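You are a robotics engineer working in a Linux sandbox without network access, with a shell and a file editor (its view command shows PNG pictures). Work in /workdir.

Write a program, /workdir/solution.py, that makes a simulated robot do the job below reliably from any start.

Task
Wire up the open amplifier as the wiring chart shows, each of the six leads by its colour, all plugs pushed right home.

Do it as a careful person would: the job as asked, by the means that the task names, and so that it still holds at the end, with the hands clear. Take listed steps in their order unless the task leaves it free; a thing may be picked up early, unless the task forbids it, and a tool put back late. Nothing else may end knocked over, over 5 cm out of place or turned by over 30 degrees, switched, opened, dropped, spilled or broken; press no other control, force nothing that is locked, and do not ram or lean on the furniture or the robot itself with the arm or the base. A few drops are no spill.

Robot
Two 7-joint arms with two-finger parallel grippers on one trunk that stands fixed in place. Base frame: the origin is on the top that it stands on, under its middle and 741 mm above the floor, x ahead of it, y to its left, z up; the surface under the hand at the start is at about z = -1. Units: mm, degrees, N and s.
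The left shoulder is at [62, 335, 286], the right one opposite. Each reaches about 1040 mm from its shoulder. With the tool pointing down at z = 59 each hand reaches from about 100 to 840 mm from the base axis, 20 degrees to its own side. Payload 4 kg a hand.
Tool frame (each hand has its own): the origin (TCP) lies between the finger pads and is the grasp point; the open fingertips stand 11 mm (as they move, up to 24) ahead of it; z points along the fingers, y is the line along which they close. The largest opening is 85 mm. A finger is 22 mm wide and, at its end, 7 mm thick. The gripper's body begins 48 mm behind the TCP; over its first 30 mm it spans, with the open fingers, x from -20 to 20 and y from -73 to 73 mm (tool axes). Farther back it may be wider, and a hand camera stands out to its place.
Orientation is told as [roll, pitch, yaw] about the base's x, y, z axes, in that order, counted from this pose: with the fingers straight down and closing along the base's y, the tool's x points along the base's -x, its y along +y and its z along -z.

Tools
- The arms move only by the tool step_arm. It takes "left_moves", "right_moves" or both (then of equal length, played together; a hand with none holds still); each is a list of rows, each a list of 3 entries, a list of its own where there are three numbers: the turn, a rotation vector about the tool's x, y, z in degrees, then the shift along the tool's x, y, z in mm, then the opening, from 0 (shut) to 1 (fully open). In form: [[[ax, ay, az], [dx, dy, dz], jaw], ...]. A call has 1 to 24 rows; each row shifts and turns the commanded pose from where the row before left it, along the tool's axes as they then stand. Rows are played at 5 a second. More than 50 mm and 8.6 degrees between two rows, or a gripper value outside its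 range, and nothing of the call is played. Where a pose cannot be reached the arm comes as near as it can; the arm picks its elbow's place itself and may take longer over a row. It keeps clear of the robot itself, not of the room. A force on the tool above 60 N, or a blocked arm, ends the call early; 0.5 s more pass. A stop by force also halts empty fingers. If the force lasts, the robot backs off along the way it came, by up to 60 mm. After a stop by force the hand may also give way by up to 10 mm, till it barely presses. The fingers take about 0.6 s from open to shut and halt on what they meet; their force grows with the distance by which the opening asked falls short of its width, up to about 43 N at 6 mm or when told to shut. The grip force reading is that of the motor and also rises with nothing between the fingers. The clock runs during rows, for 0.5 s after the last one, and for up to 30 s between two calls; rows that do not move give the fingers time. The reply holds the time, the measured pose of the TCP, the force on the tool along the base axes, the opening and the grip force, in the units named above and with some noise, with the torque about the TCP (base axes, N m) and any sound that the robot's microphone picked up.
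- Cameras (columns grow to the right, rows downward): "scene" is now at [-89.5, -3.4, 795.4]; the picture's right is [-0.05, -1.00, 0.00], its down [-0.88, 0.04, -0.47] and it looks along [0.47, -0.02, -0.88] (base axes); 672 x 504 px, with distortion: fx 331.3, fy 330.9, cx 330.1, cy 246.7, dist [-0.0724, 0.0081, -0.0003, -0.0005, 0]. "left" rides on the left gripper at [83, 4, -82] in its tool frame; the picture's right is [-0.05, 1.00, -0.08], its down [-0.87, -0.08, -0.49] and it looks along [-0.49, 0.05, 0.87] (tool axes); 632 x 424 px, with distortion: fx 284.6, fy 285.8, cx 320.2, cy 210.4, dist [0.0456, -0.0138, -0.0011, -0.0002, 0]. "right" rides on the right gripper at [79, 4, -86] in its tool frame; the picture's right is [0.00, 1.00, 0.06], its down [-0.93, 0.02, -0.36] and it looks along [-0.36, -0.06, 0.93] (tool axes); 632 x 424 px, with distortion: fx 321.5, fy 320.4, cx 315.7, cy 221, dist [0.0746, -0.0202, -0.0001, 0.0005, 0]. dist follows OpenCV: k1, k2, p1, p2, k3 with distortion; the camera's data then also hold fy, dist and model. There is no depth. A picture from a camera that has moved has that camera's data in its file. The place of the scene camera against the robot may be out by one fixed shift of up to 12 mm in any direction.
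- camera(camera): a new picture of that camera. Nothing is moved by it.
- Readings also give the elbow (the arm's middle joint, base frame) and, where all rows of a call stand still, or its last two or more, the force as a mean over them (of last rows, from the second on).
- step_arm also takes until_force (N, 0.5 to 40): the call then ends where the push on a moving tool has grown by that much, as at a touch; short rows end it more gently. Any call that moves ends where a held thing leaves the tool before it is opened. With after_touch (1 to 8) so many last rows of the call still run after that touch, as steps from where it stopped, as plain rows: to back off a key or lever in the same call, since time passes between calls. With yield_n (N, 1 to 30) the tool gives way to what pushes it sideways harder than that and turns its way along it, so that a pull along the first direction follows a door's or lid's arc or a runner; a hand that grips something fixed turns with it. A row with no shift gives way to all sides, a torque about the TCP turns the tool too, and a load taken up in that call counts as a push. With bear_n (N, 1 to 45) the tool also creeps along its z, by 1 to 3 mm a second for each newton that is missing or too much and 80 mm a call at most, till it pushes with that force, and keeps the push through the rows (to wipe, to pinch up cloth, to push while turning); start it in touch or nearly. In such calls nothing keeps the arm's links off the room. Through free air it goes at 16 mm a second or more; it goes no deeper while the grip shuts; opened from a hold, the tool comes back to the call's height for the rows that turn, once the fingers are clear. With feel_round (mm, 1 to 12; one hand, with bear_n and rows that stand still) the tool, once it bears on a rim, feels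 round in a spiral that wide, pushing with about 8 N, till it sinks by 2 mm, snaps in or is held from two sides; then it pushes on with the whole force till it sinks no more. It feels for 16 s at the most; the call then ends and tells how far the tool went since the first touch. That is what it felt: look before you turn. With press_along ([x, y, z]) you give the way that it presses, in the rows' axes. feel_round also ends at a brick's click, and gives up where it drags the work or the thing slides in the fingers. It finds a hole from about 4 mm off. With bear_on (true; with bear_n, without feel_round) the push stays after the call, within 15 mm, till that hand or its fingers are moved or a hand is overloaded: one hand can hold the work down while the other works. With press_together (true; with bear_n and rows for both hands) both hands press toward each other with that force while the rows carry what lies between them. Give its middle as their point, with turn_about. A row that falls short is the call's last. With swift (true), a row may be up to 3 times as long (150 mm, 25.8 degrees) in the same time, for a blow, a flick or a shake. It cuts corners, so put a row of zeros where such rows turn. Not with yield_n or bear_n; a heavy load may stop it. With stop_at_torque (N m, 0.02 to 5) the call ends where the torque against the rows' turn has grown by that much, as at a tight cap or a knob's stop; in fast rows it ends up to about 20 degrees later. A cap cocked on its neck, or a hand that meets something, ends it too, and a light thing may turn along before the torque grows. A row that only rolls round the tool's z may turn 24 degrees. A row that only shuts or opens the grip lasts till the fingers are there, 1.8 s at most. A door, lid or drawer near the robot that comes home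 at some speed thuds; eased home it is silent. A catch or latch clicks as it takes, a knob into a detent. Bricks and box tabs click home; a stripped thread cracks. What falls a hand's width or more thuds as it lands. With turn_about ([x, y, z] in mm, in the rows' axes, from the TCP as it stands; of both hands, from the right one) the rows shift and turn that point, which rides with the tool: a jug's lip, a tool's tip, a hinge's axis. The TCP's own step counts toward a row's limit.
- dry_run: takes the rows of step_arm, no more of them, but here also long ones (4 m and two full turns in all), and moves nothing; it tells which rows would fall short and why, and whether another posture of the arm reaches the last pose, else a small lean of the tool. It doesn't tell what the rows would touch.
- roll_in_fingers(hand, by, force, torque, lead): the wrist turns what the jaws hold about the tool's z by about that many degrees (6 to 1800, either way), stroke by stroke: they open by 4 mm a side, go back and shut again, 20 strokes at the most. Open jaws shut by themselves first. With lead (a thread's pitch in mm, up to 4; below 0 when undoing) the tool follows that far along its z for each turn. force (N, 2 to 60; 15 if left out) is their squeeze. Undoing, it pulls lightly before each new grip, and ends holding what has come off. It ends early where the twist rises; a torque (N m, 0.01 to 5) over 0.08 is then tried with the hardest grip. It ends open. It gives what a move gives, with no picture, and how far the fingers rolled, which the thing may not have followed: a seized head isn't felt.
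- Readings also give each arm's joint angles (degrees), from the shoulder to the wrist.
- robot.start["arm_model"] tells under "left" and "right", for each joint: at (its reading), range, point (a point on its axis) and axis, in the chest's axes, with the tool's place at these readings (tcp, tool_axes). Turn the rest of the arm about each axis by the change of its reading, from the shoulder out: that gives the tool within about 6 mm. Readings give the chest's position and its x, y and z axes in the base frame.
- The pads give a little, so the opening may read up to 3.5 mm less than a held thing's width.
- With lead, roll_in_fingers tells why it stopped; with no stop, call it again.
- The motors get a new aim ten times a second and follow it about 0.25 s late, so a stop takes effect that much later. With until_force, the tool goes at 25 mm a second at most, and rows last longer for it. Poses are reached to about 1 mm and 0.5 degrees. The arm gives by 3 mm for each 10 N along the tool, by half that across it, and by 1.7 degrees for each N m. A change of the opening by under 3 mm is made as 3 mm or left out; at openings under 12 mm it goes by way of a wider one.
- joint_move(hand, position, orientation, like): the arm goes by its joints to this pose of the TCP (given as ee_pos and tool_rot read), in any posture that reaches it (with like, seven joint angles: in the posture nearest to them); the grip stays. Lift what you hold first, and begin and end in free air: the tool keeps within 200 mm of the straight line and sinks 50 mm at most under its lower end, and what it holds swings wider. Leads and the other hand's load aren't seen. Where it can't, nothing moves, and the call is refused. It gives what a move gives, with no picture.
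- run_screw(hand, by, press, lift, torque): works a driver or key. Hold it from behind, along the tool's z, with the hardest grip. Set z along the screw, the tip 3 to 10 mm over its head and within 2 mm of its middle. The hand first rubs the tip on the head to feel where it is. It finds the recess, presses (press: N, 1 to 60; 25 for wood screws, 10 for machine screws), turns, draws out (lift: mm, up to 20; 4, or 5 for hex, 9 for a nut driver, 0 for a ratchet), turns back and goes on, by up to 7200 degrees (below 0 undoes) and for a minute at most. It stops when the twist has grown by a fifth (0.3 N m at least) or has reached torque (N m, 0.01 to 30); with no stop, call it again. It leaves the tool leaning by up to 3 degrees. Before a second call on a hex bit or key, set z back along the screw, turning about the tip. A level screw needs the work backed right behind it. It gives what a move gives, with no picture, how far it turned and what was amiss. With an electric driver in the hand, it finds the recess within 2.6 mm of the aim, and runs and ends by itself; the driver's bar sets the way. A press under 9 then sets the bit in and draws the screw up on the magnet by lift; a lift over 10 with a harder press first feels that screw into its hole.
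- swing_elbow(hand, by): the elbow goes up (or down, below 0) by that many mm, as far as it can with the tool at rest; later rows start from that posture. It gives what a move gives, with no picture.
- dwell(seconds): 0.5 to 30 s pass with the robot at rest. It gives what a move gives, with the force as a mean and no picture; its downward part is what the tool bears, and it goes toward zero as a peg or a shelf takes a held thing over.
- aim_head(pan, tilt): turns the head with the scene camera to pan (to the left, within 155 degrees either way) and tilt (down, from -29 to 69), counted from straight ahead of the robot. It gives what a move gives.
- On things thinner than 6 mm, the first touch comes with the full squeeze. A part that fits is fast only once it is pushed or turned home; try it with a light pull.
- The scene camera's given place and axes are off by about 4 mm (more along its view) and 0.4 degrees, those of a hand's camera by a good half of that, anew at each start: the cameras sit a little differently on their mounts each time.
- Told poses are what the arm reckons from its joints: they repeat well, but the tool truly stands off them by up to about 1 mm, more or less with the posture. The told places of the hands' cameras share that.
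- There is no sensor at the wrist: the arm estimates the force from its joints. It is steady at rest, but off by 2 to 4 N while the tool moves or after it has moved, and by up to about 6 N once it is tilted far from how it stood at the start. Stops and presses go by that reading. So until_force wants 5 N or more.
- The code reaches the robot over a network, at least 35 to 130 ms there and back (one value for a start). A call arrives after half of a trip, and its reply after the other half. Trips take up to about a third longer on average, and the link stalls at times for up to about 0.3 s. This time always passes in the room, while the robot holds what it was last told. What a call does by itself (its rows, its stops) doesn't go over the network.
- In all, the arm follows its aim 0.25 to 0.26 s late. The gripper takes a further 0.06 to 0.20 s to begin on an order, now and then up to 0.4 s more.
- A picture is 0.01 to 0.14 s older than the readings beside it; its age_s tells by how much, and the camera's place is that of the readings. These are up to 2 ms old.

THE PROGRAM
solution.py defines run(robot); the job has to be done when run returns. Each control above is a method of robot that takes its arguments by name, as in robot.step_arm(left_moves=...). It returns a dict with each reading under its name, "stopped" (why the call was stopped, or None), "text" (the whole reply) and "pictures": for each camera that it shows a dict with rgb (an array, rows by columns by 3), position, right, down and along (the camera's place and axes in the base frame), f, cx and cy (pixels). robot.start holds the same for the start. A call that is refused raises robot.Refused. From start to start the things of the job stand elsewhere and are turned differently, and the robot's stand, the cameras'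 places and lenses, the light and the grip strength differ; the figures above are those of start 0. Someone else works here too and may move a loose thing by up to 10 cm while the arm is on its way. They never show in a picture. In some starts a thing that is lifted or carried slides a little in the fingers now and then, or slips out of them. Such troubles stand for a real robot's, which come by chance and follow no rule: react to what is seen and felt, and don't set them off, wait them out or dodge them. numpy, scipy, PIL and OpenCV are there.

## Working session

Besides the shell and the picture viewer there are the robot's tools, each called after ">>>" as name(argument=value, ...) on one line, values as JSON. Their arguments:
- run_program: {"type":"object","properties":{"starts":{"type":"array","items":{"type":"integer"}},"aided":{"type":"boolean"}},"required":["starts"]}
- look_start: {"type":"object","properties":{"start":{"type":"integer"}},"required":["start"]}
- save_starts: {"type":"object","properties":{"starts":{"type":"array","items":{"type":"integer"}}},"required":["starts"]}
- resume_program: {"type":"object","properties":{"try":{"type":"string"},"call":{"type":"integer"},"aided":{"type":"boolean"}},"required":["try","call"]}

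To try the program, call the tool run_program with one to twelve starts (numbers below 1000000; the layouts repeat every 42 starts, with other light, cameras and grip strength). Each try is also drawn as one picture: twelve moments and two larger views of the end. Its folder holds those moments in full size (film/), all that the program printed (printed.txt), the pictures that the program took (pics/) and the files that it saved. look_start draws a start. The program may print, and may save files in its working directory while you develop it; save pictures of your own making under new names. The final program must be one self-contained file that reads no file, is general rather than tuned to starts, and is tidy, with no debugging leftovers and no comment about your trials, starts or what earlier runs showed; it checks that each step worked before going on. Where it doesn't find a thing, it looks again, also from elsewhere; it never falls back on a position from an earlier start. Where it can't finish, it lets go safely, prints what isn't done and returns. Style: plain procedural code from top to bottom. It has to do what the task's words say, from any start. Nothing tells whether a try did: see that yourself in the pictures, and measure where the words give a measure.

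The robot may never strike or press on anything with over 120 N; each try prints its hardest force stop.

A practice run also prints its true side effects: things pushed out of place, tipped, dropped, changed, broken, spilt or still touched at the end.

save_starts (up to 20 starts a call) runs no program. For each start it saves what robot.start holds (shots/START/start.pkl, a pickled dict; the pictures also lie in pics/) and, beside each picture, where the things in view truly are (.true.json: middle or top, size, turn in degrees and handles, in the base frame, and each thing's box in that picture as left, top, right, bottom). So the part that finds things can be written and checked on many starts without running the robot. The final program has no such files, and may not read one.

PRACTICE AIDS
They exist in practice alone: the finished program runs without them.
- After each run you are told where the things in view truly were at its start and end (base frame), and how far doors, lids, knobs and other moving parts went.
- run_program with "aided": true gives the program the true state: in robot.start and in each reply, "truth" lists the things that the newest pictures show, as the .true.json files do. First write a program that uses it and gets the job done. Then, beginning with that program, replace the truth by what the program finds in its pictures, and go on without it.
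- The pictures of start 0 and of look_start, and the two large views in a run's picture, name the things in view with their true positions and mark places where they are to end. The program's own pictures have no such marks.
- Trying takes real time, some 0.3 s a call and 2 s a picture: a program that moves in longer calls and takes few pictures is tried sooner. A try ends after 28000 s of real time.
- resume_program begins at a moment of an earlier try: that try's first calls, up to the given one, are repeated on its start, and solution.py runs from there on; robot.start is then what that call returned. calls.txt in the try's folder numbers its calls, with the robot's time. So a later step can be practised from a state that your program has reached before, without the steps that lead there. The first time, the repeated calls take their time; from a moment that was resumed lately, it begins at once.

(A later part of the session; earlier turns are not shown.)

```bash
cd /workdir; cat src/20_move.py; sed -n 325,342p src/50_job.py
```

```text
# ---------------------------------------------------------------- moving

# A greater force than this on a hand in the air means that a cord has caught.
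SNAG_FORCE = 9.0


def order(control, **arguments):
    """One call to the robot.  Keeps its readings and sounds, and tells whether it ran through."""
    W.reading = control(**arguments)
    W.sounds += " " + str(W.reading.get("heard", ""))
    return not W.reading["stopped"]


def heard(sound):
    """Whether this sound has come since it was last asked for."""
    came, W.sounds = sound in W.sounds, W.sounds.replace(sound, "")
    return came


def rows_along(hand, poses, stride, most_turn=8.3):
    rows = []
    p, R = measured_pose(hand)
    for next_p, next_R in poses:
        spin = rotvec(R.T @ next_R)
        count = max(1, int(np.ceil(max(norm(next_p - p) / stride, np.degrees(norm(spin)) / most_turn))))
        for i in range(count):
            axes = R @ Rotation.from_rotvec(spin * i / count).as_matrix()
            rows.append([np.degrees(spin / count).tolist(), ((next_p - p) @ axes / count).tolist(),
                         W.gap[hand] / FULL_GAP])
        p, R = next_p, next_R
    return rows


def in_reach(hand, poses):
    try:
        return "fall short" not in W.robot.dry_run(**{hand + "_moves": rows_along(hand, poses, 1000, 180)})["text"]
    except W.robot.Refused:
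        return False


def force_on(hand):
    return np.array(W.reading[hand + "_contact_force"])


def miss(hand, pose):
    """How far the hand is from a pose, a degree counting as two millimetres."""
    p, R = measured_pose(hand)
    return norm(pose[0] - p) + 2 * np.degrees(norm(rotvec(R.T @ pose[1])))


def follow(hand, poses, stride=40.0, **stops):
    rows = rows_along(hand, poses, stride)
    return (all(order(W.robot.step_arm, **{hand + "_moves": rows[i:i + 24]}, **stops) for i in range(0, len(rows), 24))
            and ("out of reach" not in W.reading["text"] or miss(hand, poses[-1]) < 8))


def feel_along(hand, poses):
    """Follows a close run of poses, unless a force stops it that lasts or that comes twice in one place.
    Gives the number of poses passed."""
    passed, stops = 0, []
    while not follow(hand, poses[passed:], until_force=SNAG_FORCE + len(stops)):
        passed = min(1 + int(np.argmin([miss(hand, pose) for pose in poses])), len(poses) - 1)
        caught = norm(force_on(hand)) > SNAG_FORCE or any(miss(hand, stop) < 20 for stop in stops)
        if caught or not W.reading["stopped"] or len(stops) > 2:
            return passed
        stops.append(measured_pose(hand))
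    return len(poses)


def shift(hand, by, stride=20.0, **stops):
    p, R = measured_pose(hand)
    return follow(hand, [(p + by, R)], stride, **stops)


def come_down(hand, p, R, rises):
    """Comes down over a pose in short steps, each of which takes out the error that the last one left."""
    return all(follow(hand, [(p + rise * UP, R)], 15.0) for rise in rises)


def set_gap(hand, gap):
    W.gap[hand] = gap
    order(W.robot.step_arm, **{hand + "_moves": [[[0, 0, 0], [0, 0, 0], gap / FULL_GAP]]})
    return W.reading[hand + "_finger_gap"]


def free_room(hand, q):
    """For an array of postures: the clearance of the arm, the free height under the hand and that over the loops."""
    points, _, R = forward(W.arm[hand], q)
    tips, body, loops = hand_clearance(hand, points[:, -1], R, max(W.gap[hand], 13))
    return np.stack([arm_clearance(hand, q, joints(other(hand))),
                     np.min([tips, body, tip_height(points[:, -1], R)], 0), loops], 1)


def joint_path(hand, goal):
    """A clear run of postures from the present one to the goal, found by growing a random tree from each; or None."""
    arm, ends = W.arm[hand], np.array([joints(hand), goal])
    room_at_ends = free_room(hand, ends) - 3

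    def clear_part(a, b):
        path = np.linspace(a, b, 2 + int(np.abs(b - a).max() / 4))
        away = np.maximum(np.abs(path[:, None] - ends).max(-1, keepdims=True) - 15, 0)
        clear = (free_room(hand, path) > np.minimum((6, 30, 5), (room_at_ends + 0.5 * away).min(1))).all(1)
        return path[np.argmin(np.r_[clear[1:], False])]

    def grow(tree, target):
        branch = min(tree, key=lambda branch: norm((branch[-1] - target) * (3, 3, 2, 2, 1, 1, 0.5)))
        tree.append(branch + [clear_part(branch[-1], target)])
        return tree[-1][-1]

    trees = [[ends[0]]], [[ends[1]]]
    for attempt in range(500):
        target = ends[0] + W.random.random() * (goal - ends[0]) + W.random.normal(size=7) * min(2 * attempt, 45)
        tip = grow(trees[attempt % 2], np.clip(target, arm.low, arm.high) if attempt else goal)
        if np.allclose(grow(trees[1 - attempt % 2], tip), tip):
            ahead, path = trees[0][-1][1:] + trees[1][-1][-2::-1], [ends[0]]
            while ahead:
                far = max(i for i, q in enumerate(ahead) if not i or np.allclose(clear_part(path[-1], q), q))
                path, ahead = path + [ahead[far]], ahead[far + 1:]
            return path
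    return None


def swing_to(hand, start, q, goal=None):
    """Moves by the joints, in legs that are so short that the tool stays near a straight line."""
    points, _, R = forward(W.arm[hand], np.linspace(start, q, 12))
    track = points[:, -1]
    if segment_distance(track, track[0], track[-1]).max() > 130 or track[:, 2].min() < track[[0, -1], 2].min() - 30:
        return swing_to(hand, start, (start + q) / 2) and swing_to(hand, (start + q) / 2, q, goal)
    poses = list(zip(track, R))[1:-1] + [goal or (track[-1], R[-1])]
    angles = Rotation.from_matrix(poses[-1][1] @ TOOL_DOWN).as_euler("xyz", degrees=True)
    try:
        return order(W.robot.joint_move, hand=hand, position=poses[-1][0].tolist(), orientation=angles.tolist(),
                     like=q.tolist())
    except W.robot.Refused:
        return in_reach(hand, poses) and follow(hand, poses)


def travel(hand, q, goal=None):
    """Brings an empty hand to a posture, or to a pose in about that posture."""
    path = joint_path(hand, q)
    return path is not None and all(swing_to(hand, a, b, goal if b is path[-1] else None)
                                    for a, b in zip(path, path[1:]))


def go_to(hand, p, R):
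    """Brings an empty hand to a pose, with the other arm out of the way."""
    q, cost = postures(hand, p[None], R[None])
    return bool(np.isfinite(cost[0])) and rest(other(hand)) and travel(hand, q[0], (p, R))


def rest(hand):
    return np.abs(joints(hand) - rest_posture(hand)).max() < 12 or travel(hand, rest_posture(hand))


def carry_path(hand, held, stations, goal_q, bulge, swerve):
    """Postures and poses that take a held point through stations, each a place and a share of the turn to goal_q.

    The place is kept to, the turn only as far as the joints allow.  The swerve is a further turn about the upright,
    which is taken back on the last leg.
    """
    arm, start = W.arm[hand], joints(hand)
    q, path, poses = start, [], []
    for (a, done), (b, due) in zip(stations, stations[1:]):
        count = int(np.ceil(max(norm(b - a) / 30, (due - done) * np.abs(goal_q - start).max() / 6, 1)))
        for t in np.linspace(0, 1, count + 1)[1:]:
            place, share = a + t * (b - a), done + t * (due - done)
            wanted = (turn(UP, swerve * (1 - t if b is stations[-1][0] else share))
                      @ forward(arm, start + share * (goal_q - start) + np.sin(np.pi * share) * bulge)[2])
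            for _ in range(3):
                points, axes, R = forward(arm, q)
                tip = points[-1] + R @ held
                slopes = np.hstack([np.cross(axes, tip - points[:-1]), 60 * axes]).T
                miss = np.r_[place - tip, 60 * rotvec(wanted @ R.T)]
                for _ in range(2):
                    next_q = q + np.degrees(slopes.T @ np.linalg.solve(slopes @ slopes.T + 40 * np.eye(6), miss))
                    slopes = slopes * ((next_q > arm.low - 2) & (next_q < arm.high + 2))
                q = np.clip(next_q, arm.low - 2, arm.high + 2)
            path.append(q)
            poses.append((place - R @ held, R))
    return np.array(path), poses


def plan_carry(hand, held, stations, goal_q, goal_R, swerve=0.0):
    """Poses that bring a held point through stations and the tool to goal_R, or None where the arm can't do it."""
    for attempt in range(6):
        path, poses = carry_path(hand, held, stations, goal_q, W.random.normal(size=7) * min(10 * attempt, 22), swerve)
        room = free_room(hand, path)[:, :2]
        if norm(rotvec(poses[-1][1].T @ goal_R)) < 0.1 and (room > np.minimum(room[[0, -1]].min(0) - 3, 5)).all():
            poses[-1] = (stations[-1][0] - goal_R @ held, goal_R)
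            if in_reach(hand, poses[::-(1 + len(poses) // 23)][::-1]):
                return poses
    return None


def ways_out(hand, p, R):
    """Places clear of the work to which the hand can go straight from a pose, those right behind it first."""
    ends = []
    for way in unit(grid((0.1, 0.7, 2.0), (0, 0.6, -0.6)).reshape(-1, 2) @ [UP, R[:, 1]] - R[:, 2]):
        line = p + np.arange(20, 241, 20)[:, None] * way
        turned = np.tile(R, (len(line), 1, 1))
        q, cost = postures(hand, line, turned)
        tips, body, loops = hand_clearance(hand, line, turned, W.gap[hand])
        open_way = np.isfinite(cost) & (np.abs(q - joints(hand)).max(1) < 100) & (np.minimum(tips, body) > 0)
        out = np.logical_and.accumulate(open_way) & (loops > 0) & (tip_height(line, turned) > 90)
        ends += [line[out.argmax()]] if out.any() else []
    return ends


def withdraw(hand):
    """Takes an open hand back from the work.  Where a cord catches on it, it goes in again, works the fingers to shed
    the cord and tries another way."""
    p, R = measured_pose(hand)
    clear_of_plug = p - 25 * R[:, 2] + 4 * UP
    feel_along(hand, [(clear_of_plug, R)])
    for end in ways_out(hand, clear_of_plug, R) + [stand_off(p, R) + rise * UP for rise in (120, 80, 40, 0)]:
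        if in_reach(hand, [(end, R)]):
            if feel_along(hand, [(end, R)]):
                return
            slack = 0.7 * clear_of_plug + 0.3 * measured_pose(hand)[0]
            follow(hand, [(slack, R)], 16.0)
            set_gap(hand, 8.0)
            set_gap(hand, max(gap for gap in (opening(), 45, 65, FULL_GAP)
                              if gap == opening() or np.min(hand_clearance(hand, slack[None], R[None], gap)[:2]) > 0))
    stays = snapped and W.sounds.count("pop") == pops
    if stays and (doubts > 3 or not gap_shows(hand, colour, top)):
        return True
    W.doubted.append(option.socket)
    W.vain_steps[colour] += ["pinch"] * bool(snapped or not at_detent)
    is_out = take_standing(hand, top + 2 * UP, option) and pull_out(hand, option.socket, stays)
    return stays and not is_out and W.sounds.count("pop") == pops


def stand_aside(hand, colour, face, mate):
    """Brings an upright plug down to a free spot of the bench, with its mate a little way ahead of the hand."""
    p, R = measured_pose(hand)
    here = p + R @ face
    ways, heights = grid(WAYS, (16, 30, 50, 80)).reshape(-1, 2).T
    spots = at_height(mate + 80 * heading(ways), W.bench + heights)
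    q, cost = rate_poses(hand, spots - R @ face, np.tile(R, (len(spots), 1, 1)), opening())
    cost += (heights / 8 + ground_cost(colour, spots[:, None] + 25 * heading(WAYS))
             + np.maximum(80 - off_case(spots), 0) / 8 + np.maximum(ROOMY_FROM - spots[:, 0], 0) / 25
```

```bash
cd /workdir; cat src/40_plan.py
```

```text
# ---------------------------------------------------------------- choosing grips and places

LEANS = np.array([35.0, 40.0, 45.0, 50.0, 55.0, 65.0, 75.0])
SIDES = np.radians(np.arange(0, 360, 10))
WAYS = np.radians(np.arange(0, 360, 12))
# A plug that is taken this far askew turns straight between the pads.
SKEWS = (0.0, 0.22, -0.22, 0.44, -0.44)
LANDING_DISTANCES = (180.0, 210.0, 240.0)
# The first plug of a lead comes in this high over the sockets: low enough to leave the other one trailing far out.
TOW_HEIGHT = 42.0
# Nearer to the robot than this, the mast and the arms' bases leave a hand little room.
ROOMY_FROM = 160.0
# How far behind its face a plug is held: to be plugged in, and to be moved by its body, its nose or its cord.
GRIP_BACK, BODY_BACK, NOSE_BACK, CORD_BACK = 19.3, 12.5, 1.0, 39.0
AROUND_PLUG = grid(range(-44, 32, 4), range(-24, 25, 4)).reshape(-1, 2)


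def opening(back=GRIP_BACK, play=4.5):
    return 2 * ((CORD_RADIUS if back == CORD_BACK else PLUG_RADIUS) * W.scale + play)


def grip_point(plug, back):
    """Where a plug is pinched.  Its cord sags below its axis."""
    return plug.face - back * W.scale * plug.axis - 2.5 * UP * (back == CORD_BACK)


def on_bench(xy):
    return at_height(xy, resting_height(0.0))


def open_sockets(colour):
    return [socket for socket in W.wiring[colour] if socket not in W.seated]


def anchor_of(colour):
    """The socket that a half-done lead hangs on, or None."""
    return next((socket for socket in W.wiring[colour] if socket in W.seated), None)


def loose_plugs(colour):
    anchor = anchor_of(colour)
    plugs = [plug for plug in W.plugs if plug.colour == colour
             and (anchor is None or norm(plug.face - socket_top(anchor)) < CORD_LENGTH + 60)]
    return sorted(plugs, key=lambda plug: -plug.score)[:len(open_sockets(colour))]


def mate_within(plug, distance):
    """Whether the lead's other plug lies that close by, as it does where the cord is twisted."""
    return any(near is not plug and norm(middle_of(near) - middle_of(plug)) < distance
               for near in loose_plugs(plug.colour))


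def crowding(hand, plug, p, R, gap):
    """The cost of the other plugs and cords that lie where the fingers come down."""
    tips = np.vstack([hand_points(hand, gap)[0], box_points((-11, 11), (-gap / 2, gap / 2), (14, FINGERTIP), 3)])
    tips = p[:, None] + tips @ np.swapaxes(R, 1, 2)
    low = tips[..., 2] < W.bench + 13
    ground = W.ground[cells(tips)]
    cost = 20 * (low & (ground > 0) & (ground != ground_code(plug.colour))).sum(1) / np.maximum(low.sum(1), 1)
    for near in (near for colour in TINTS for near in loose_plugs(colour) if near is not plug):
        ends = near.face - np.array([[3], [PLUG_BODY - 1]]) * W.scale * near.axis
        room = segment_distance(at_height(tips, np.maximum(tips[..., 2] - 2, ends[:, 2].mean())), *ends).min(1)
        cost += np.where(room > 4.5, np.maximum(8.5 - room, 0), np.inf)
    return cost


def rate_picks(hand, plug, back, leans, flips, skew=0.0):
    """For ways to take hold of a plug: their postures, costs and the openings to come down with."""
    point = grip_point(plug, back)
    p, R = pick_pose(point, turn(UP, skew) @ plug.axis, leans, flips)
    gaps = np.array([opening(), opening(back, 2.5)]) + 16 * abs(skew)
    q, cost = rate_poses(hand, p, R, gaps[0])
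    cost += 12 * max(1.68 - plug.score, 0) + 12 * abs(skew)
    crowded = np.array([crowding(hand, plug, p, R, gaps[0]), crowding(hand, plug, p, R, gaps[1]) + 1])
    tried = sum(3.0 * (np.abs(leans - lean) < 8) + 2 for who, where, lean in W.tried_grips
                if who == hand and norm(where - point) < 6)
    return q, cost + crowded.min(0) + tried, gaps[crowded.argmin(0)]


def seated_pose(top, side, lean):
    return grip_pose(top + GRIP_BACK * W.scale * UP, -UP, side, lean)


def rate_insertions(hand, socket, short=4.0):
    """Postures and costs, by lean and side, of holding a plug in a socket, or no more than so far short of home."""
    leans, sides = grid(LEANS, SIDES).reshape(-1, 2).T
    q, cost = rate_poses(hand, *seated_pose(socket_top(socket), heading(sides), leans), opening(), short)
    cost += np.maximum(leans - 55, 0) / 6 + np.maximum(45 - leans, 0) / 12
    for away in socket_top(list(W.seated)) - socket_top(socket):
        hides_the_hole = (norm(away) < 70) & (norm(away - norm(away) * heading(sides)) < 13)
        cost += 3 * hides_the_hole
    cost += sum(2.0 * (heading(sides) @ side > 0.9) for who, where, side in W.tried_sides
                if (who, where) == (hand, socket))
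    return q.reshape(len(LEANS), -1, 7), cost.reshape(len(LEANS), -1)


def rate_lies(middles, axes, onward):
    """The cost of taking a plug from each of some places on the bench, given what follows for each hand and lean."""
    points = middles - (GRIP_BACK - BODY_BACK) * W.scale * axes
    least = np.full(len(points), np.inf)
    for hand in HANDS:
        for k in np.argsort(onward[hand]):
            todo = np.flatnonzero(least > onward[hand][k] + 0.3)
            if len(todo):
                cost = rate_poses(hand, *pick_pose(points[todo], axes[todo], LEANS[k]), opening())[1]
                least[todo] = np.minimum(least[todo], cost + onward[hand][k])
    return least


def ground_cost(colour, points):
    """How badly patches of points (the last axis but one) are taken up by other things."""
    ground = W.ground[cells(points)]
    blocked = ((W.heights[1][cells(points)] > 0) | (ground == FOREIGN)) & (off_case(points) > 14)
    return (15 * blocked + 30 * ((ground > 0) & (ground != ground_code(colour))) + (ground == UNSEEN)).mean(-1)


def rate_landings(colour, first, second):
    """The best places, counted from the first socket, to set down the lead's other plug, and their costs.
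    From there its cord draws it in, and may hold it aslant where it climbs over the case's wall."""
    top = socket_top(first)
    ways, spans, twists, aslant = grid(WAYS, (140, 160, 180), (-0.4, 0.4), (0, 1)).reshape(-1, 4).T
    middles = top + W.scale * spans[:, None] * heading(ways + twists / 2)
    tilt = aslant * np.clip((105 - off_case(middles)) / 130, 0, 0.5)
    middles[:, 2] = resting_height(tilt)
    axes = np.cos(tilt)[:, None] * heading(ways + twists) - np.sin(tilt)[:, None] * UP
    W.seated[first] = colour
    update_heights()
    lies = rate_lies(middles, axes, {hand: rate_insertions(hand, second)[1].min(1) for hand in HANDS})
    del W.seated[first]
    update_heights()

    def strip(start, end, half_width):
        return plug_points(top, heading(WAYS), grid(np.arange(start, end, 3),
                                                    np.arange(-half_width, half_width + 1, 3)).reshape(-1, 2))

    cost = ((np.minimum(lies, 12) + np.maximum(75 - off_case(middles), 0) / 12).reshape(len(WAYS), -1).mean(1)
            + 5 * np.isinf(lies).reshape(len(WAYS), -1).all(1)
            + ground_cost(colour, strip(110, 220, 36)) + 8 * (W.loops[cells(strip(10, 130, 9))] > 148 * W.scale).mean(1)
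            + 10 * (W.heights[0][cells(strip(10, 200, 6))] > 68 * W.scale).any(1)
            + sum(5.0 * (heading(WAYS) @ unit(way) > 0.9) for where, way in W.tried_landings if where == first))
    cost = np.concatenate([cost + ground_cost(colour, strip(170, far + 35, 45)) * (far - 135) / 140 + (240 - far) / 50
                           for far in LANDING_DISTANCES])
    best = np.argsort(cost)[:24]
    return W.scale * np.vstack([far * heading(WAYS) for far in LANDING_DISTANCES])[best], cost[best]


def rate_tows(hand, p, R, landings):
    """The cost of the hand's way in from each landing to each pose at a socket, and by how much it has to swerve:
    how far it is turned about the upright at the landing, to turn back as it comes in."""
    least, swerves = np.full((len(p), len(landings)), np.inf), np.zeros((len(p), len(landings)))
    for swerve in (0.0, 0.8, -0.8):
        cost = np.where(least > 4, 2.5 * abs(swerve), np.inf)
        for share, rise in ((0.85, TOW_HEIGHT), (1.0, 240), (0.55, TOW_HEIGHT), (0.25, TOW_HEIGHT)):
            i, j = np.nonzero(cost < least)
            on_way, turned = p[i] + share * landings[j] + rise * UP, turn(UP, share * swerve) @ R[i]
            tips, body, _ = hand_clearance(hand, on_way, turned, opening(play=0))
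            cost[i, j] += (0.3 * postures(hand, on_way, turned)[1] + 0.4 * np.sqrt(depth_in_loops(hand, on_way, turned))
                           + np.where(np.minimum(tips, body) > 5, 0, np.inf))
        swerves[cost < least] = swerve
        least = np.minimum(least, cost)
    return least, swerves


def deliveries(colour):
    """For each hand and lean, the ways to put a plug of this lead into a socket."""
    sockets, anchor = open_sockets(colour), anchor_of(colour)
    found = {hand: [[] for _ in LEANS] for hand in HANDS}
    for socket in sockets:
        landings, landing_cost = rate_landings(colour, socket, sum(sockets) - socket) if anchor is None else ([None], 0)
        for hand in HANDS:
            q, cost = rate_insertions(hand, socket)
            k, j = np.nonzero(np.isfinite(cost))
            sides = heading(SIDES[j])
            p, R = seated_pose(socket_top(socket), sides, LEANS[k])
            if anchor is None:
                extra, swerves = rate_tows(hand, p, R, landings)
                extra += landing_cost + 2.5 * np.maximum(sides @ unit(landings).T + 0.3, 0)
            else:
                extra = 8 * np.maximum(sides @ unit(socket_top(anchor) - socket_top(socket)) + 0.05, 0)[:, None]
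                swerves = np.zeros_like(extra)
            for i in np.flatnonzero(np.isfinite(extra.min(1))):
                best = extra[i].argmin()
                found[hand][k[i]].append(SimpleNamespace(cost=cost[k[i], j[i]] + extra[i, best], socket=socket,
                                                         side=sides[i], lean=LEANS[k[i]], q=q[k[i], j[i]], R=R[i],
                                                         landing=landings[best], swerve=swerves[i, best]))
    return found


def coiling(plug, option):
    """The cost of the twist that a half-done lead gets as its loose plug goes to a socket.
    Near a whole turn, the cord coils round under the plug."""
    anchor = socket_top(anchor_of(plug.colour))
    twist = (2 * yaw_between(middle_of(plug) - anchor, socket_top(option.socket) - anchor)
             - yaw_between(middle_of(plug) - anchor, plug.axis) / 2 - yaw_between(plug.axis, option.side))
    return 4 * max(1.5 - abs(abs(twist) - 2 * np.pi), 0)


def ranked(options, q, plug=None):
    """The cost of the best delivery from a posture, and those that come close to it, the cheapest first.
    A plug whose lead is already plugged in should be turned little."""
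    costs = [option.cost + np.abs(option.q - q).max() / 160 if option.landing is not None
             else option.cost + np.abs(option.q - q).max() / 80 + coiling(plug, option) for option in options]
    return min(costs), [options[i] for i in np.argsort(costs) if costs[i] < min(costs) + 4]


def cheapest(plans):
    return min((plan for plan in plans if plan and np.isfinite(plan.cost)), key=lambda plan: plan.cost, default=None)


def best_pick(colour, options):
    """The cheapest grip with which a plug of this lead goes straight into a socket, or None."""
    picks = []
    for plug, hand, skew in product(loose_plugs(colour), HANDS, SKEWS):
        q, cost, gap = rate_picks(hand, plug, GRIP_BACK, LEANS, 1.0, skew)
        for k in np.flatnonzero(np.isfinite(cost)):
            if options[hand][k]:
                least, onward = ranked(options[hand][k], q[k], plug)
                picks.append(SimpleNamespace(kind="pick", cost=cost[k] + least, hand=hand, plug=plug, back=GRIP_BACK,
                                             lean=LEANS[k], flip=1.0, skew=skew, gap=gap[k], onward=onward))
    return cheapest(picks)


def best_grip(socket):
    """The cheapest way to get at a plug that stands in a socket, or None."""
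    grips = []
    for hand in HANDS:
        cost = rate_insertions(hand, socket)[1]
        k, j = np.unravel_index(cost.argmin(), cost.shape)
        side = heading(SIDES[j])
        grips.append(SimpleNamespace(cost=cost[k, j], hand=hand, socket=socket, side=side, lean=LEANS[k],
                                     R=seated_pose(socket_top(socket), side, LEANS[k])[1]))
    return cheapest(grips)


def best_pull(colour, surcharge):
    """The cheapest grip with which the one seated plug of a lead is pulled out and delivered anew, or None."""
    socket, pulls = anchor_of(colour), []
    del W.seated[socket]
    update_heights()
    options = deliveries(colour)
    for hand in HANDS:
        q, cost = rate_insertions(hand, socket, 0.0)
        for k, j in enumerate(cost.argmin(1)):
            if np.isfinite(cost[k, j]) and options[hand][k]:
                least, onward = ranked(options[hand][k], q[k, j])
                pulls.append(SimpleNamespace(kind="pull", cost=surcharge + cost[k, j] + least, hand=hand,
                                             socket=socket, side=heading(SIDES[j]), lean=LEANS[k], onward=onward))
    W.seated[socket] = colour
    update_heights()
    return cheapest(pulls)


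def rate_new_lies(plug, options):
    """Places and axes near a plug to which it may be moved, with the cost of going on from there."""
    anchor = anchor_of(plug.colour)
    yaws = np.radians(np.arange(0, 360, 20))
    xy = grid(np.arange(-275, 276, 25), np.arange(-275, 276, 25)).reshape(-1, 2)
    xy = plug.face[:2] + xy[norm(xy) <= 275]
    lane = np.linspace(middle_of(plug)[:2], xy, 40, axis=1)
    xy = xy[(W.heights[0][cells(lane[:, 6:])] < 30).all(1) & (W.ground[cells(xy)] >= BARE) & (off_case(xy) > 35)]
    middles, axes = on_bench(np.repeat(xy, len(yaws), 0)), heading(np.tile(yaws, len(xy)))
    cost = norm(middles - plug.face) / 250 + np.maximum(ROOMY_FROM - middles[:, 0], 0) / 25
    cost += ground_cost(plug.colour, plug_points(middles, axes, AROUND_PLUG))
    for near in (near for near in loose_plugs(plug.colour) if near is not plug):
        span = middles - middle_of(near)
        cost += np.maximum(150 - norm(span), 0) / 20 + 0.5 * (1 - (unit(span) * axes).sum(1))
    if anchor is not None:
        span = (middles - 20 * axes - socket_top(anchor)) * [1, 1, 0]
        bend = 1 - (unit(span) * axes).sum(1)
        cost += np.where(27 + np.hypot(norm(span), 80) + 25 * bend < CORD_LENGTH * W.scale, bend, np.inf)
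    onward = {hand: np.array([min((option.cost for option in by_lean), default=np.inf) for by_lean in options[hand]])
              for hand in HANDS}
    ok = cost < 8
    lies = np.full(len(middles), np.inf)
    lies[ok] = rate_lies(middles[ok], axes[ok], onward)
    capped = np.minimum(lies, lies.min(initial=99) + 8).reshape(-1, len(yaws))
    return middles, axes, cost + 0.5 * lies + 0.25 * (np.roll(capped, 1, 1) + np.roll(capped, -1, 1)).ravel()


def best_move(colour, options, surcharge):
    """The cheapest way to lay a plug of this lead where it can be taken for its socket, or None."""
    moves = []
    leans, flips = grid((-20, 0, 25, 45), (1, -1)).reshape(-1, 2).T
    leans = leans * flips
    for plug in loose_plugs(colour):
        middles, axes, onward = rate_new_lies(plug, options)
        best = [i for i in np.argsort(onward)[:150] if np.isfinite(onward[i])]
        grips = {BODY_BACK: 0.0, NOSE_BACK: 1.5, CORD_BACK: 8.0 if mate_within(plug, 30) else 3.0}
        for hand, back in ((hand, back) for hand in HANDS for back in grips if best):
            q, cost, gap = rate_picks(hand, plug, back, leans, flips)
            for k in np.flatnonzero(np.isfinite(cost)):
                p, R = pick_pose(middles[best] - (back - BODY_BACK) * W.scale * axes[best], axes[best], leans[k], flips[k])
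                end_q, total = rate_poses(hand, p, R, opening())
                total += cost[k] + onward[best] + np.abs(end_q - q[k]).max(1) / 90 + grips[back]
                targets = [(p[i], R[i], end_q[i]) for i in np.argsort(total)[:5] if np.isfinite(total[i])]
                if targets:
                    moves.append(SimpleNamespace(kind="move", cost=surcharge + total.min(), hand=hand, plug=plug,
                                                 back=back, lean=leans[k], flip=flips[k], skew=0.0, gap=gap[k],
                                                 onward=targets))
    return cheapest(moves)


def cord_stretches(colour):
    """Middles and directions of the places where a lead's cord has been seen to run alone and fairly straight."""
    pieces, _ = ndimage.label((W.ground == ground_code(colour)) & (W.heights[1] == 0), np.ones((3, 3)))
    cord = MAP_XY[(np.bincount(pieces.ravel()) > 60)[pieces] & (pieces > 0)]
    stretches = []
    for point in cord:
        near = cord[norm(cord - point) < 14]
        spread, ways = np.linalg.eigh(np.cov(near.T))
        if spread[0] < 4 and spread[1] > 45 and all(norm(point - done[0]) > 10 for done in stretches):
            stretches.append((near.mean(0), ways[:, 1]))
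    middles, ways = np.reshape(stretches, (-1, 2, 2)).transpose(1, 0, 2)
    return at_height(middles, W.bench + CORD_RADIUS), at_height(ways, 0.0)


def best_drag(colour, surcharge):
    """The cheapest way to take a loose lead and draw it out into the open, or None.
    It is taken by its cord, or askew by a plug, which then turns between the pads."""
    drags = []
    leans, flips = grid((-45, -25, 0, 25, 45), (1, -1)).reshape(-1, 2).T
    ways, spans = grid(WAYS, (130, 180, 230, 280)).reshape(-1, 2).T
    pulls = spans[:, None] * heading(ways)
    holds_at = [(SimpleNamespace(colour=colour), point, axis, opening()) for point, axis in zip(*cord_stretches(colour))]
    holds_at += [(plug, middle_of(plug), axis, opening(play=14)) for plug in loose_plugs(colour)
                 for axis in turn(UP, (-0.9, -0.45, 0.45, 0.9)) @ unit(plug.axis * [1, 1, 0])]
    for part, point, axis, gap in holds_at:
        ends = point + pulls
        trail = plug_points(ends, heading(ways), grid(range(-130, 20, 5), range(-25, 26, 5)).reshape(-1, 2))
        lane = plug_points(np.linspace(point, ends, 50, axis=1)[:, 5:], heading(ways)[:, None], grid([0], (-12, 0, 12))[0])
        room = (spans / 150 + ground_cost(colour, trail) + ground_cost(colour, lane).mean(1)
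                + np.maximum(ROOMY_FROM + 20 - trail[..., 0], 0).mean(1) / 12
                + np.maximum(70 - off_case(trail), 0).mean(1) / 6
                + np.where((W.heights[0][cells(lane)] > 0).any((1, 2)) | (W.ground[cells(ends)] < BARE), np.inf, 0))
        for plug, radius in ((plug, radius) for plug in loose_plugs(colour) for radius in (20, 40)):
            room += ground_cost(colour, (middle_of(plug) + pulls)[:, None] + radius * heading(WAYS))
        best = np.argsort(room)[:12]
        extra = (min([norm(middle_of(plug) - point) for plug in loose_plugs(colour)] + [100]) / 50
                 + sum(3.0 for _, where, _ in W.tried_grips if norm(where - point) < 12))
        for hand in HANDS:
            p, R = pick_pose(point, axis, leans, flips)
            q, cost = rate_poses(hand, p, R, gap)
            cost += crowding(hand, part, p, R, gap) + np.abs(leans) / 20 + extra
            for k in (k for k in np.argsort(cost)[:2] if np.isfinite(cost[k])):
                end_q, total = rate_poses(hand, p[k] + pulls[best] + 10 * UP, np.tile(R[k], (len(best), 1, 1)), opening())
                total += cost[k] + room[best] + np.where(np.abs(end_q - q[k]).max(1) < 110, 0, np.inf)
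                path = np.linspace(0, pulls[best[total.argmin()]], 9) + 14 * UP
                drags.append(SimpleNamespace(kind="drag", cost=surcharge + total.min(), hand=hand, point=point, p=p[k],
                                             R=R[k], gap=gap, path=path))
    return cheapest(drags)


def best_turn_over(colour, cord):
    """The cheapest way to take a finished lead's loop by a stretch of its cord that is over a socket, and to swing it
    over its two plugs to their other side; or None."""
    point = at_height(cord.mean(0), max(cord[:, 2].mean() - 5, socket_top(0)[2] + GRIP_DEPTH - 0.3))
    axis = at_height(np.linalg.eigh(np.cov(cord[:, :2].T))[1][:, 1], 0.0)
    a, b = from_amp(SOCKETS[list(W.wiring[colour])], SOCKET_HEIGHT + PLUG_BODY + PLUG_SLEEVE)
    hinge = a + np.clip((point - a) @ unit(b - a), 0, norm(b - a)) * unit(b - a)
    near, far = unit((point - hinge) * [1, 1, 0]), unit(np.cross(UP, b - a))
    far *= -1 if far @ near > 0 else 1
    ways = unit(np.vstack([np.linspace(near + 0.3 * UP, UP, 4), np.linspace(UP, far + 0.2 * UP, 5)[1:]]))
    arc = hinge + max(norm(point - hinge), 45) * ways * [1, 1, 0.8]
    leans, flips = grid((-35, -20, 0, 20, 35), (1, -1)).reshape(-1, 2).T
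    p, R = pick_pose(point, axis, leans, flips)
    gap, drags = opening(CORD_BACK, 6), []
    for hand in HANDS:
        q, cost = rate_poses(hand, p, R, gap, 1.0)
        for step in arc[::4] - point:
            on_way, effort = postures(hand, p + step, R)
            cost += np.where(np.abs(on_way - q).max(1) < 60, effort / 3, np.inf)
        cost += np.abs(leans) / 15
        k = cost.argmin()
        drags.append(SimpleNamespace(cost=cost[k], hand=hand, point=point, p=p[k], R=R[k], gap=gap, path=arc - point))
    return cheapest(drags)


def least_cost(options):
    return min((option.cost for hand in HANDS for by_lean in options[hand] for option in by_lean), default=40.0)


def best_step(colour):
    """The cheapest thing to do next with a lead, or None; and by how much it is dearer than the delivery alone.
    The longer a lead has been worked on in vain, the sooner it is laid out anew; but no drag takes a twist out."""
    options, vain = deliveries(colour), W.vain_steps[colour]
    least, step = least_cost(options), best_pick(colour, options)
    for_moving, for_laying_out = 6 + vain.count("move") ** 2, 10 - 1.5 * len(vain)
    if anchor_of(colour) is not None:
        for_laying_out -= 8 * vain.count("pinch")
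    elif any(mate_within(plug, 30) for plug in loose_plugs(colour)):
        for_laying_out += 6
    if step is None or step.cost > least + for_moving + 1:
        step = cheapest([step, best_move(colour, options, for_moving)])
    if step is None or step.cost > least + for_laying_out + 4:
        step = cheapest([step, best_drag(colour, least + for_laying_out) if anchor_of(colour) is None
                         else best_pull(colour, for_laying_out + 5)])
    return step, step.cost - least if step else np.inf


def wiring_order():
    """The order of the leads in which the finished ones stand least in the way, chosen from the last one back."""
    def effort(colour, finished):
        W.seated = {socket: done for done in finished for socket in W.wiring[done]}
        W.ground = np.where(np.isin(ground, [ground_code(done) for done in finished]), BARE, ground)
        update_heights()
        return least_cost(deliveries(colour)) ** 2

    ground, colours = W.ground, []
    if_first = {colour: effort(colour, []) for colour in W.wiring}
    while if_first:
        colours.insert(0, min(if_first, key=lambda colour: effort(colour, set(if_first) - {colour}) - if_first[colour]))
        del if_first[colours[0]]
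    W.seated, W.ground = {}, ground
    update_heights()
    return colours
```

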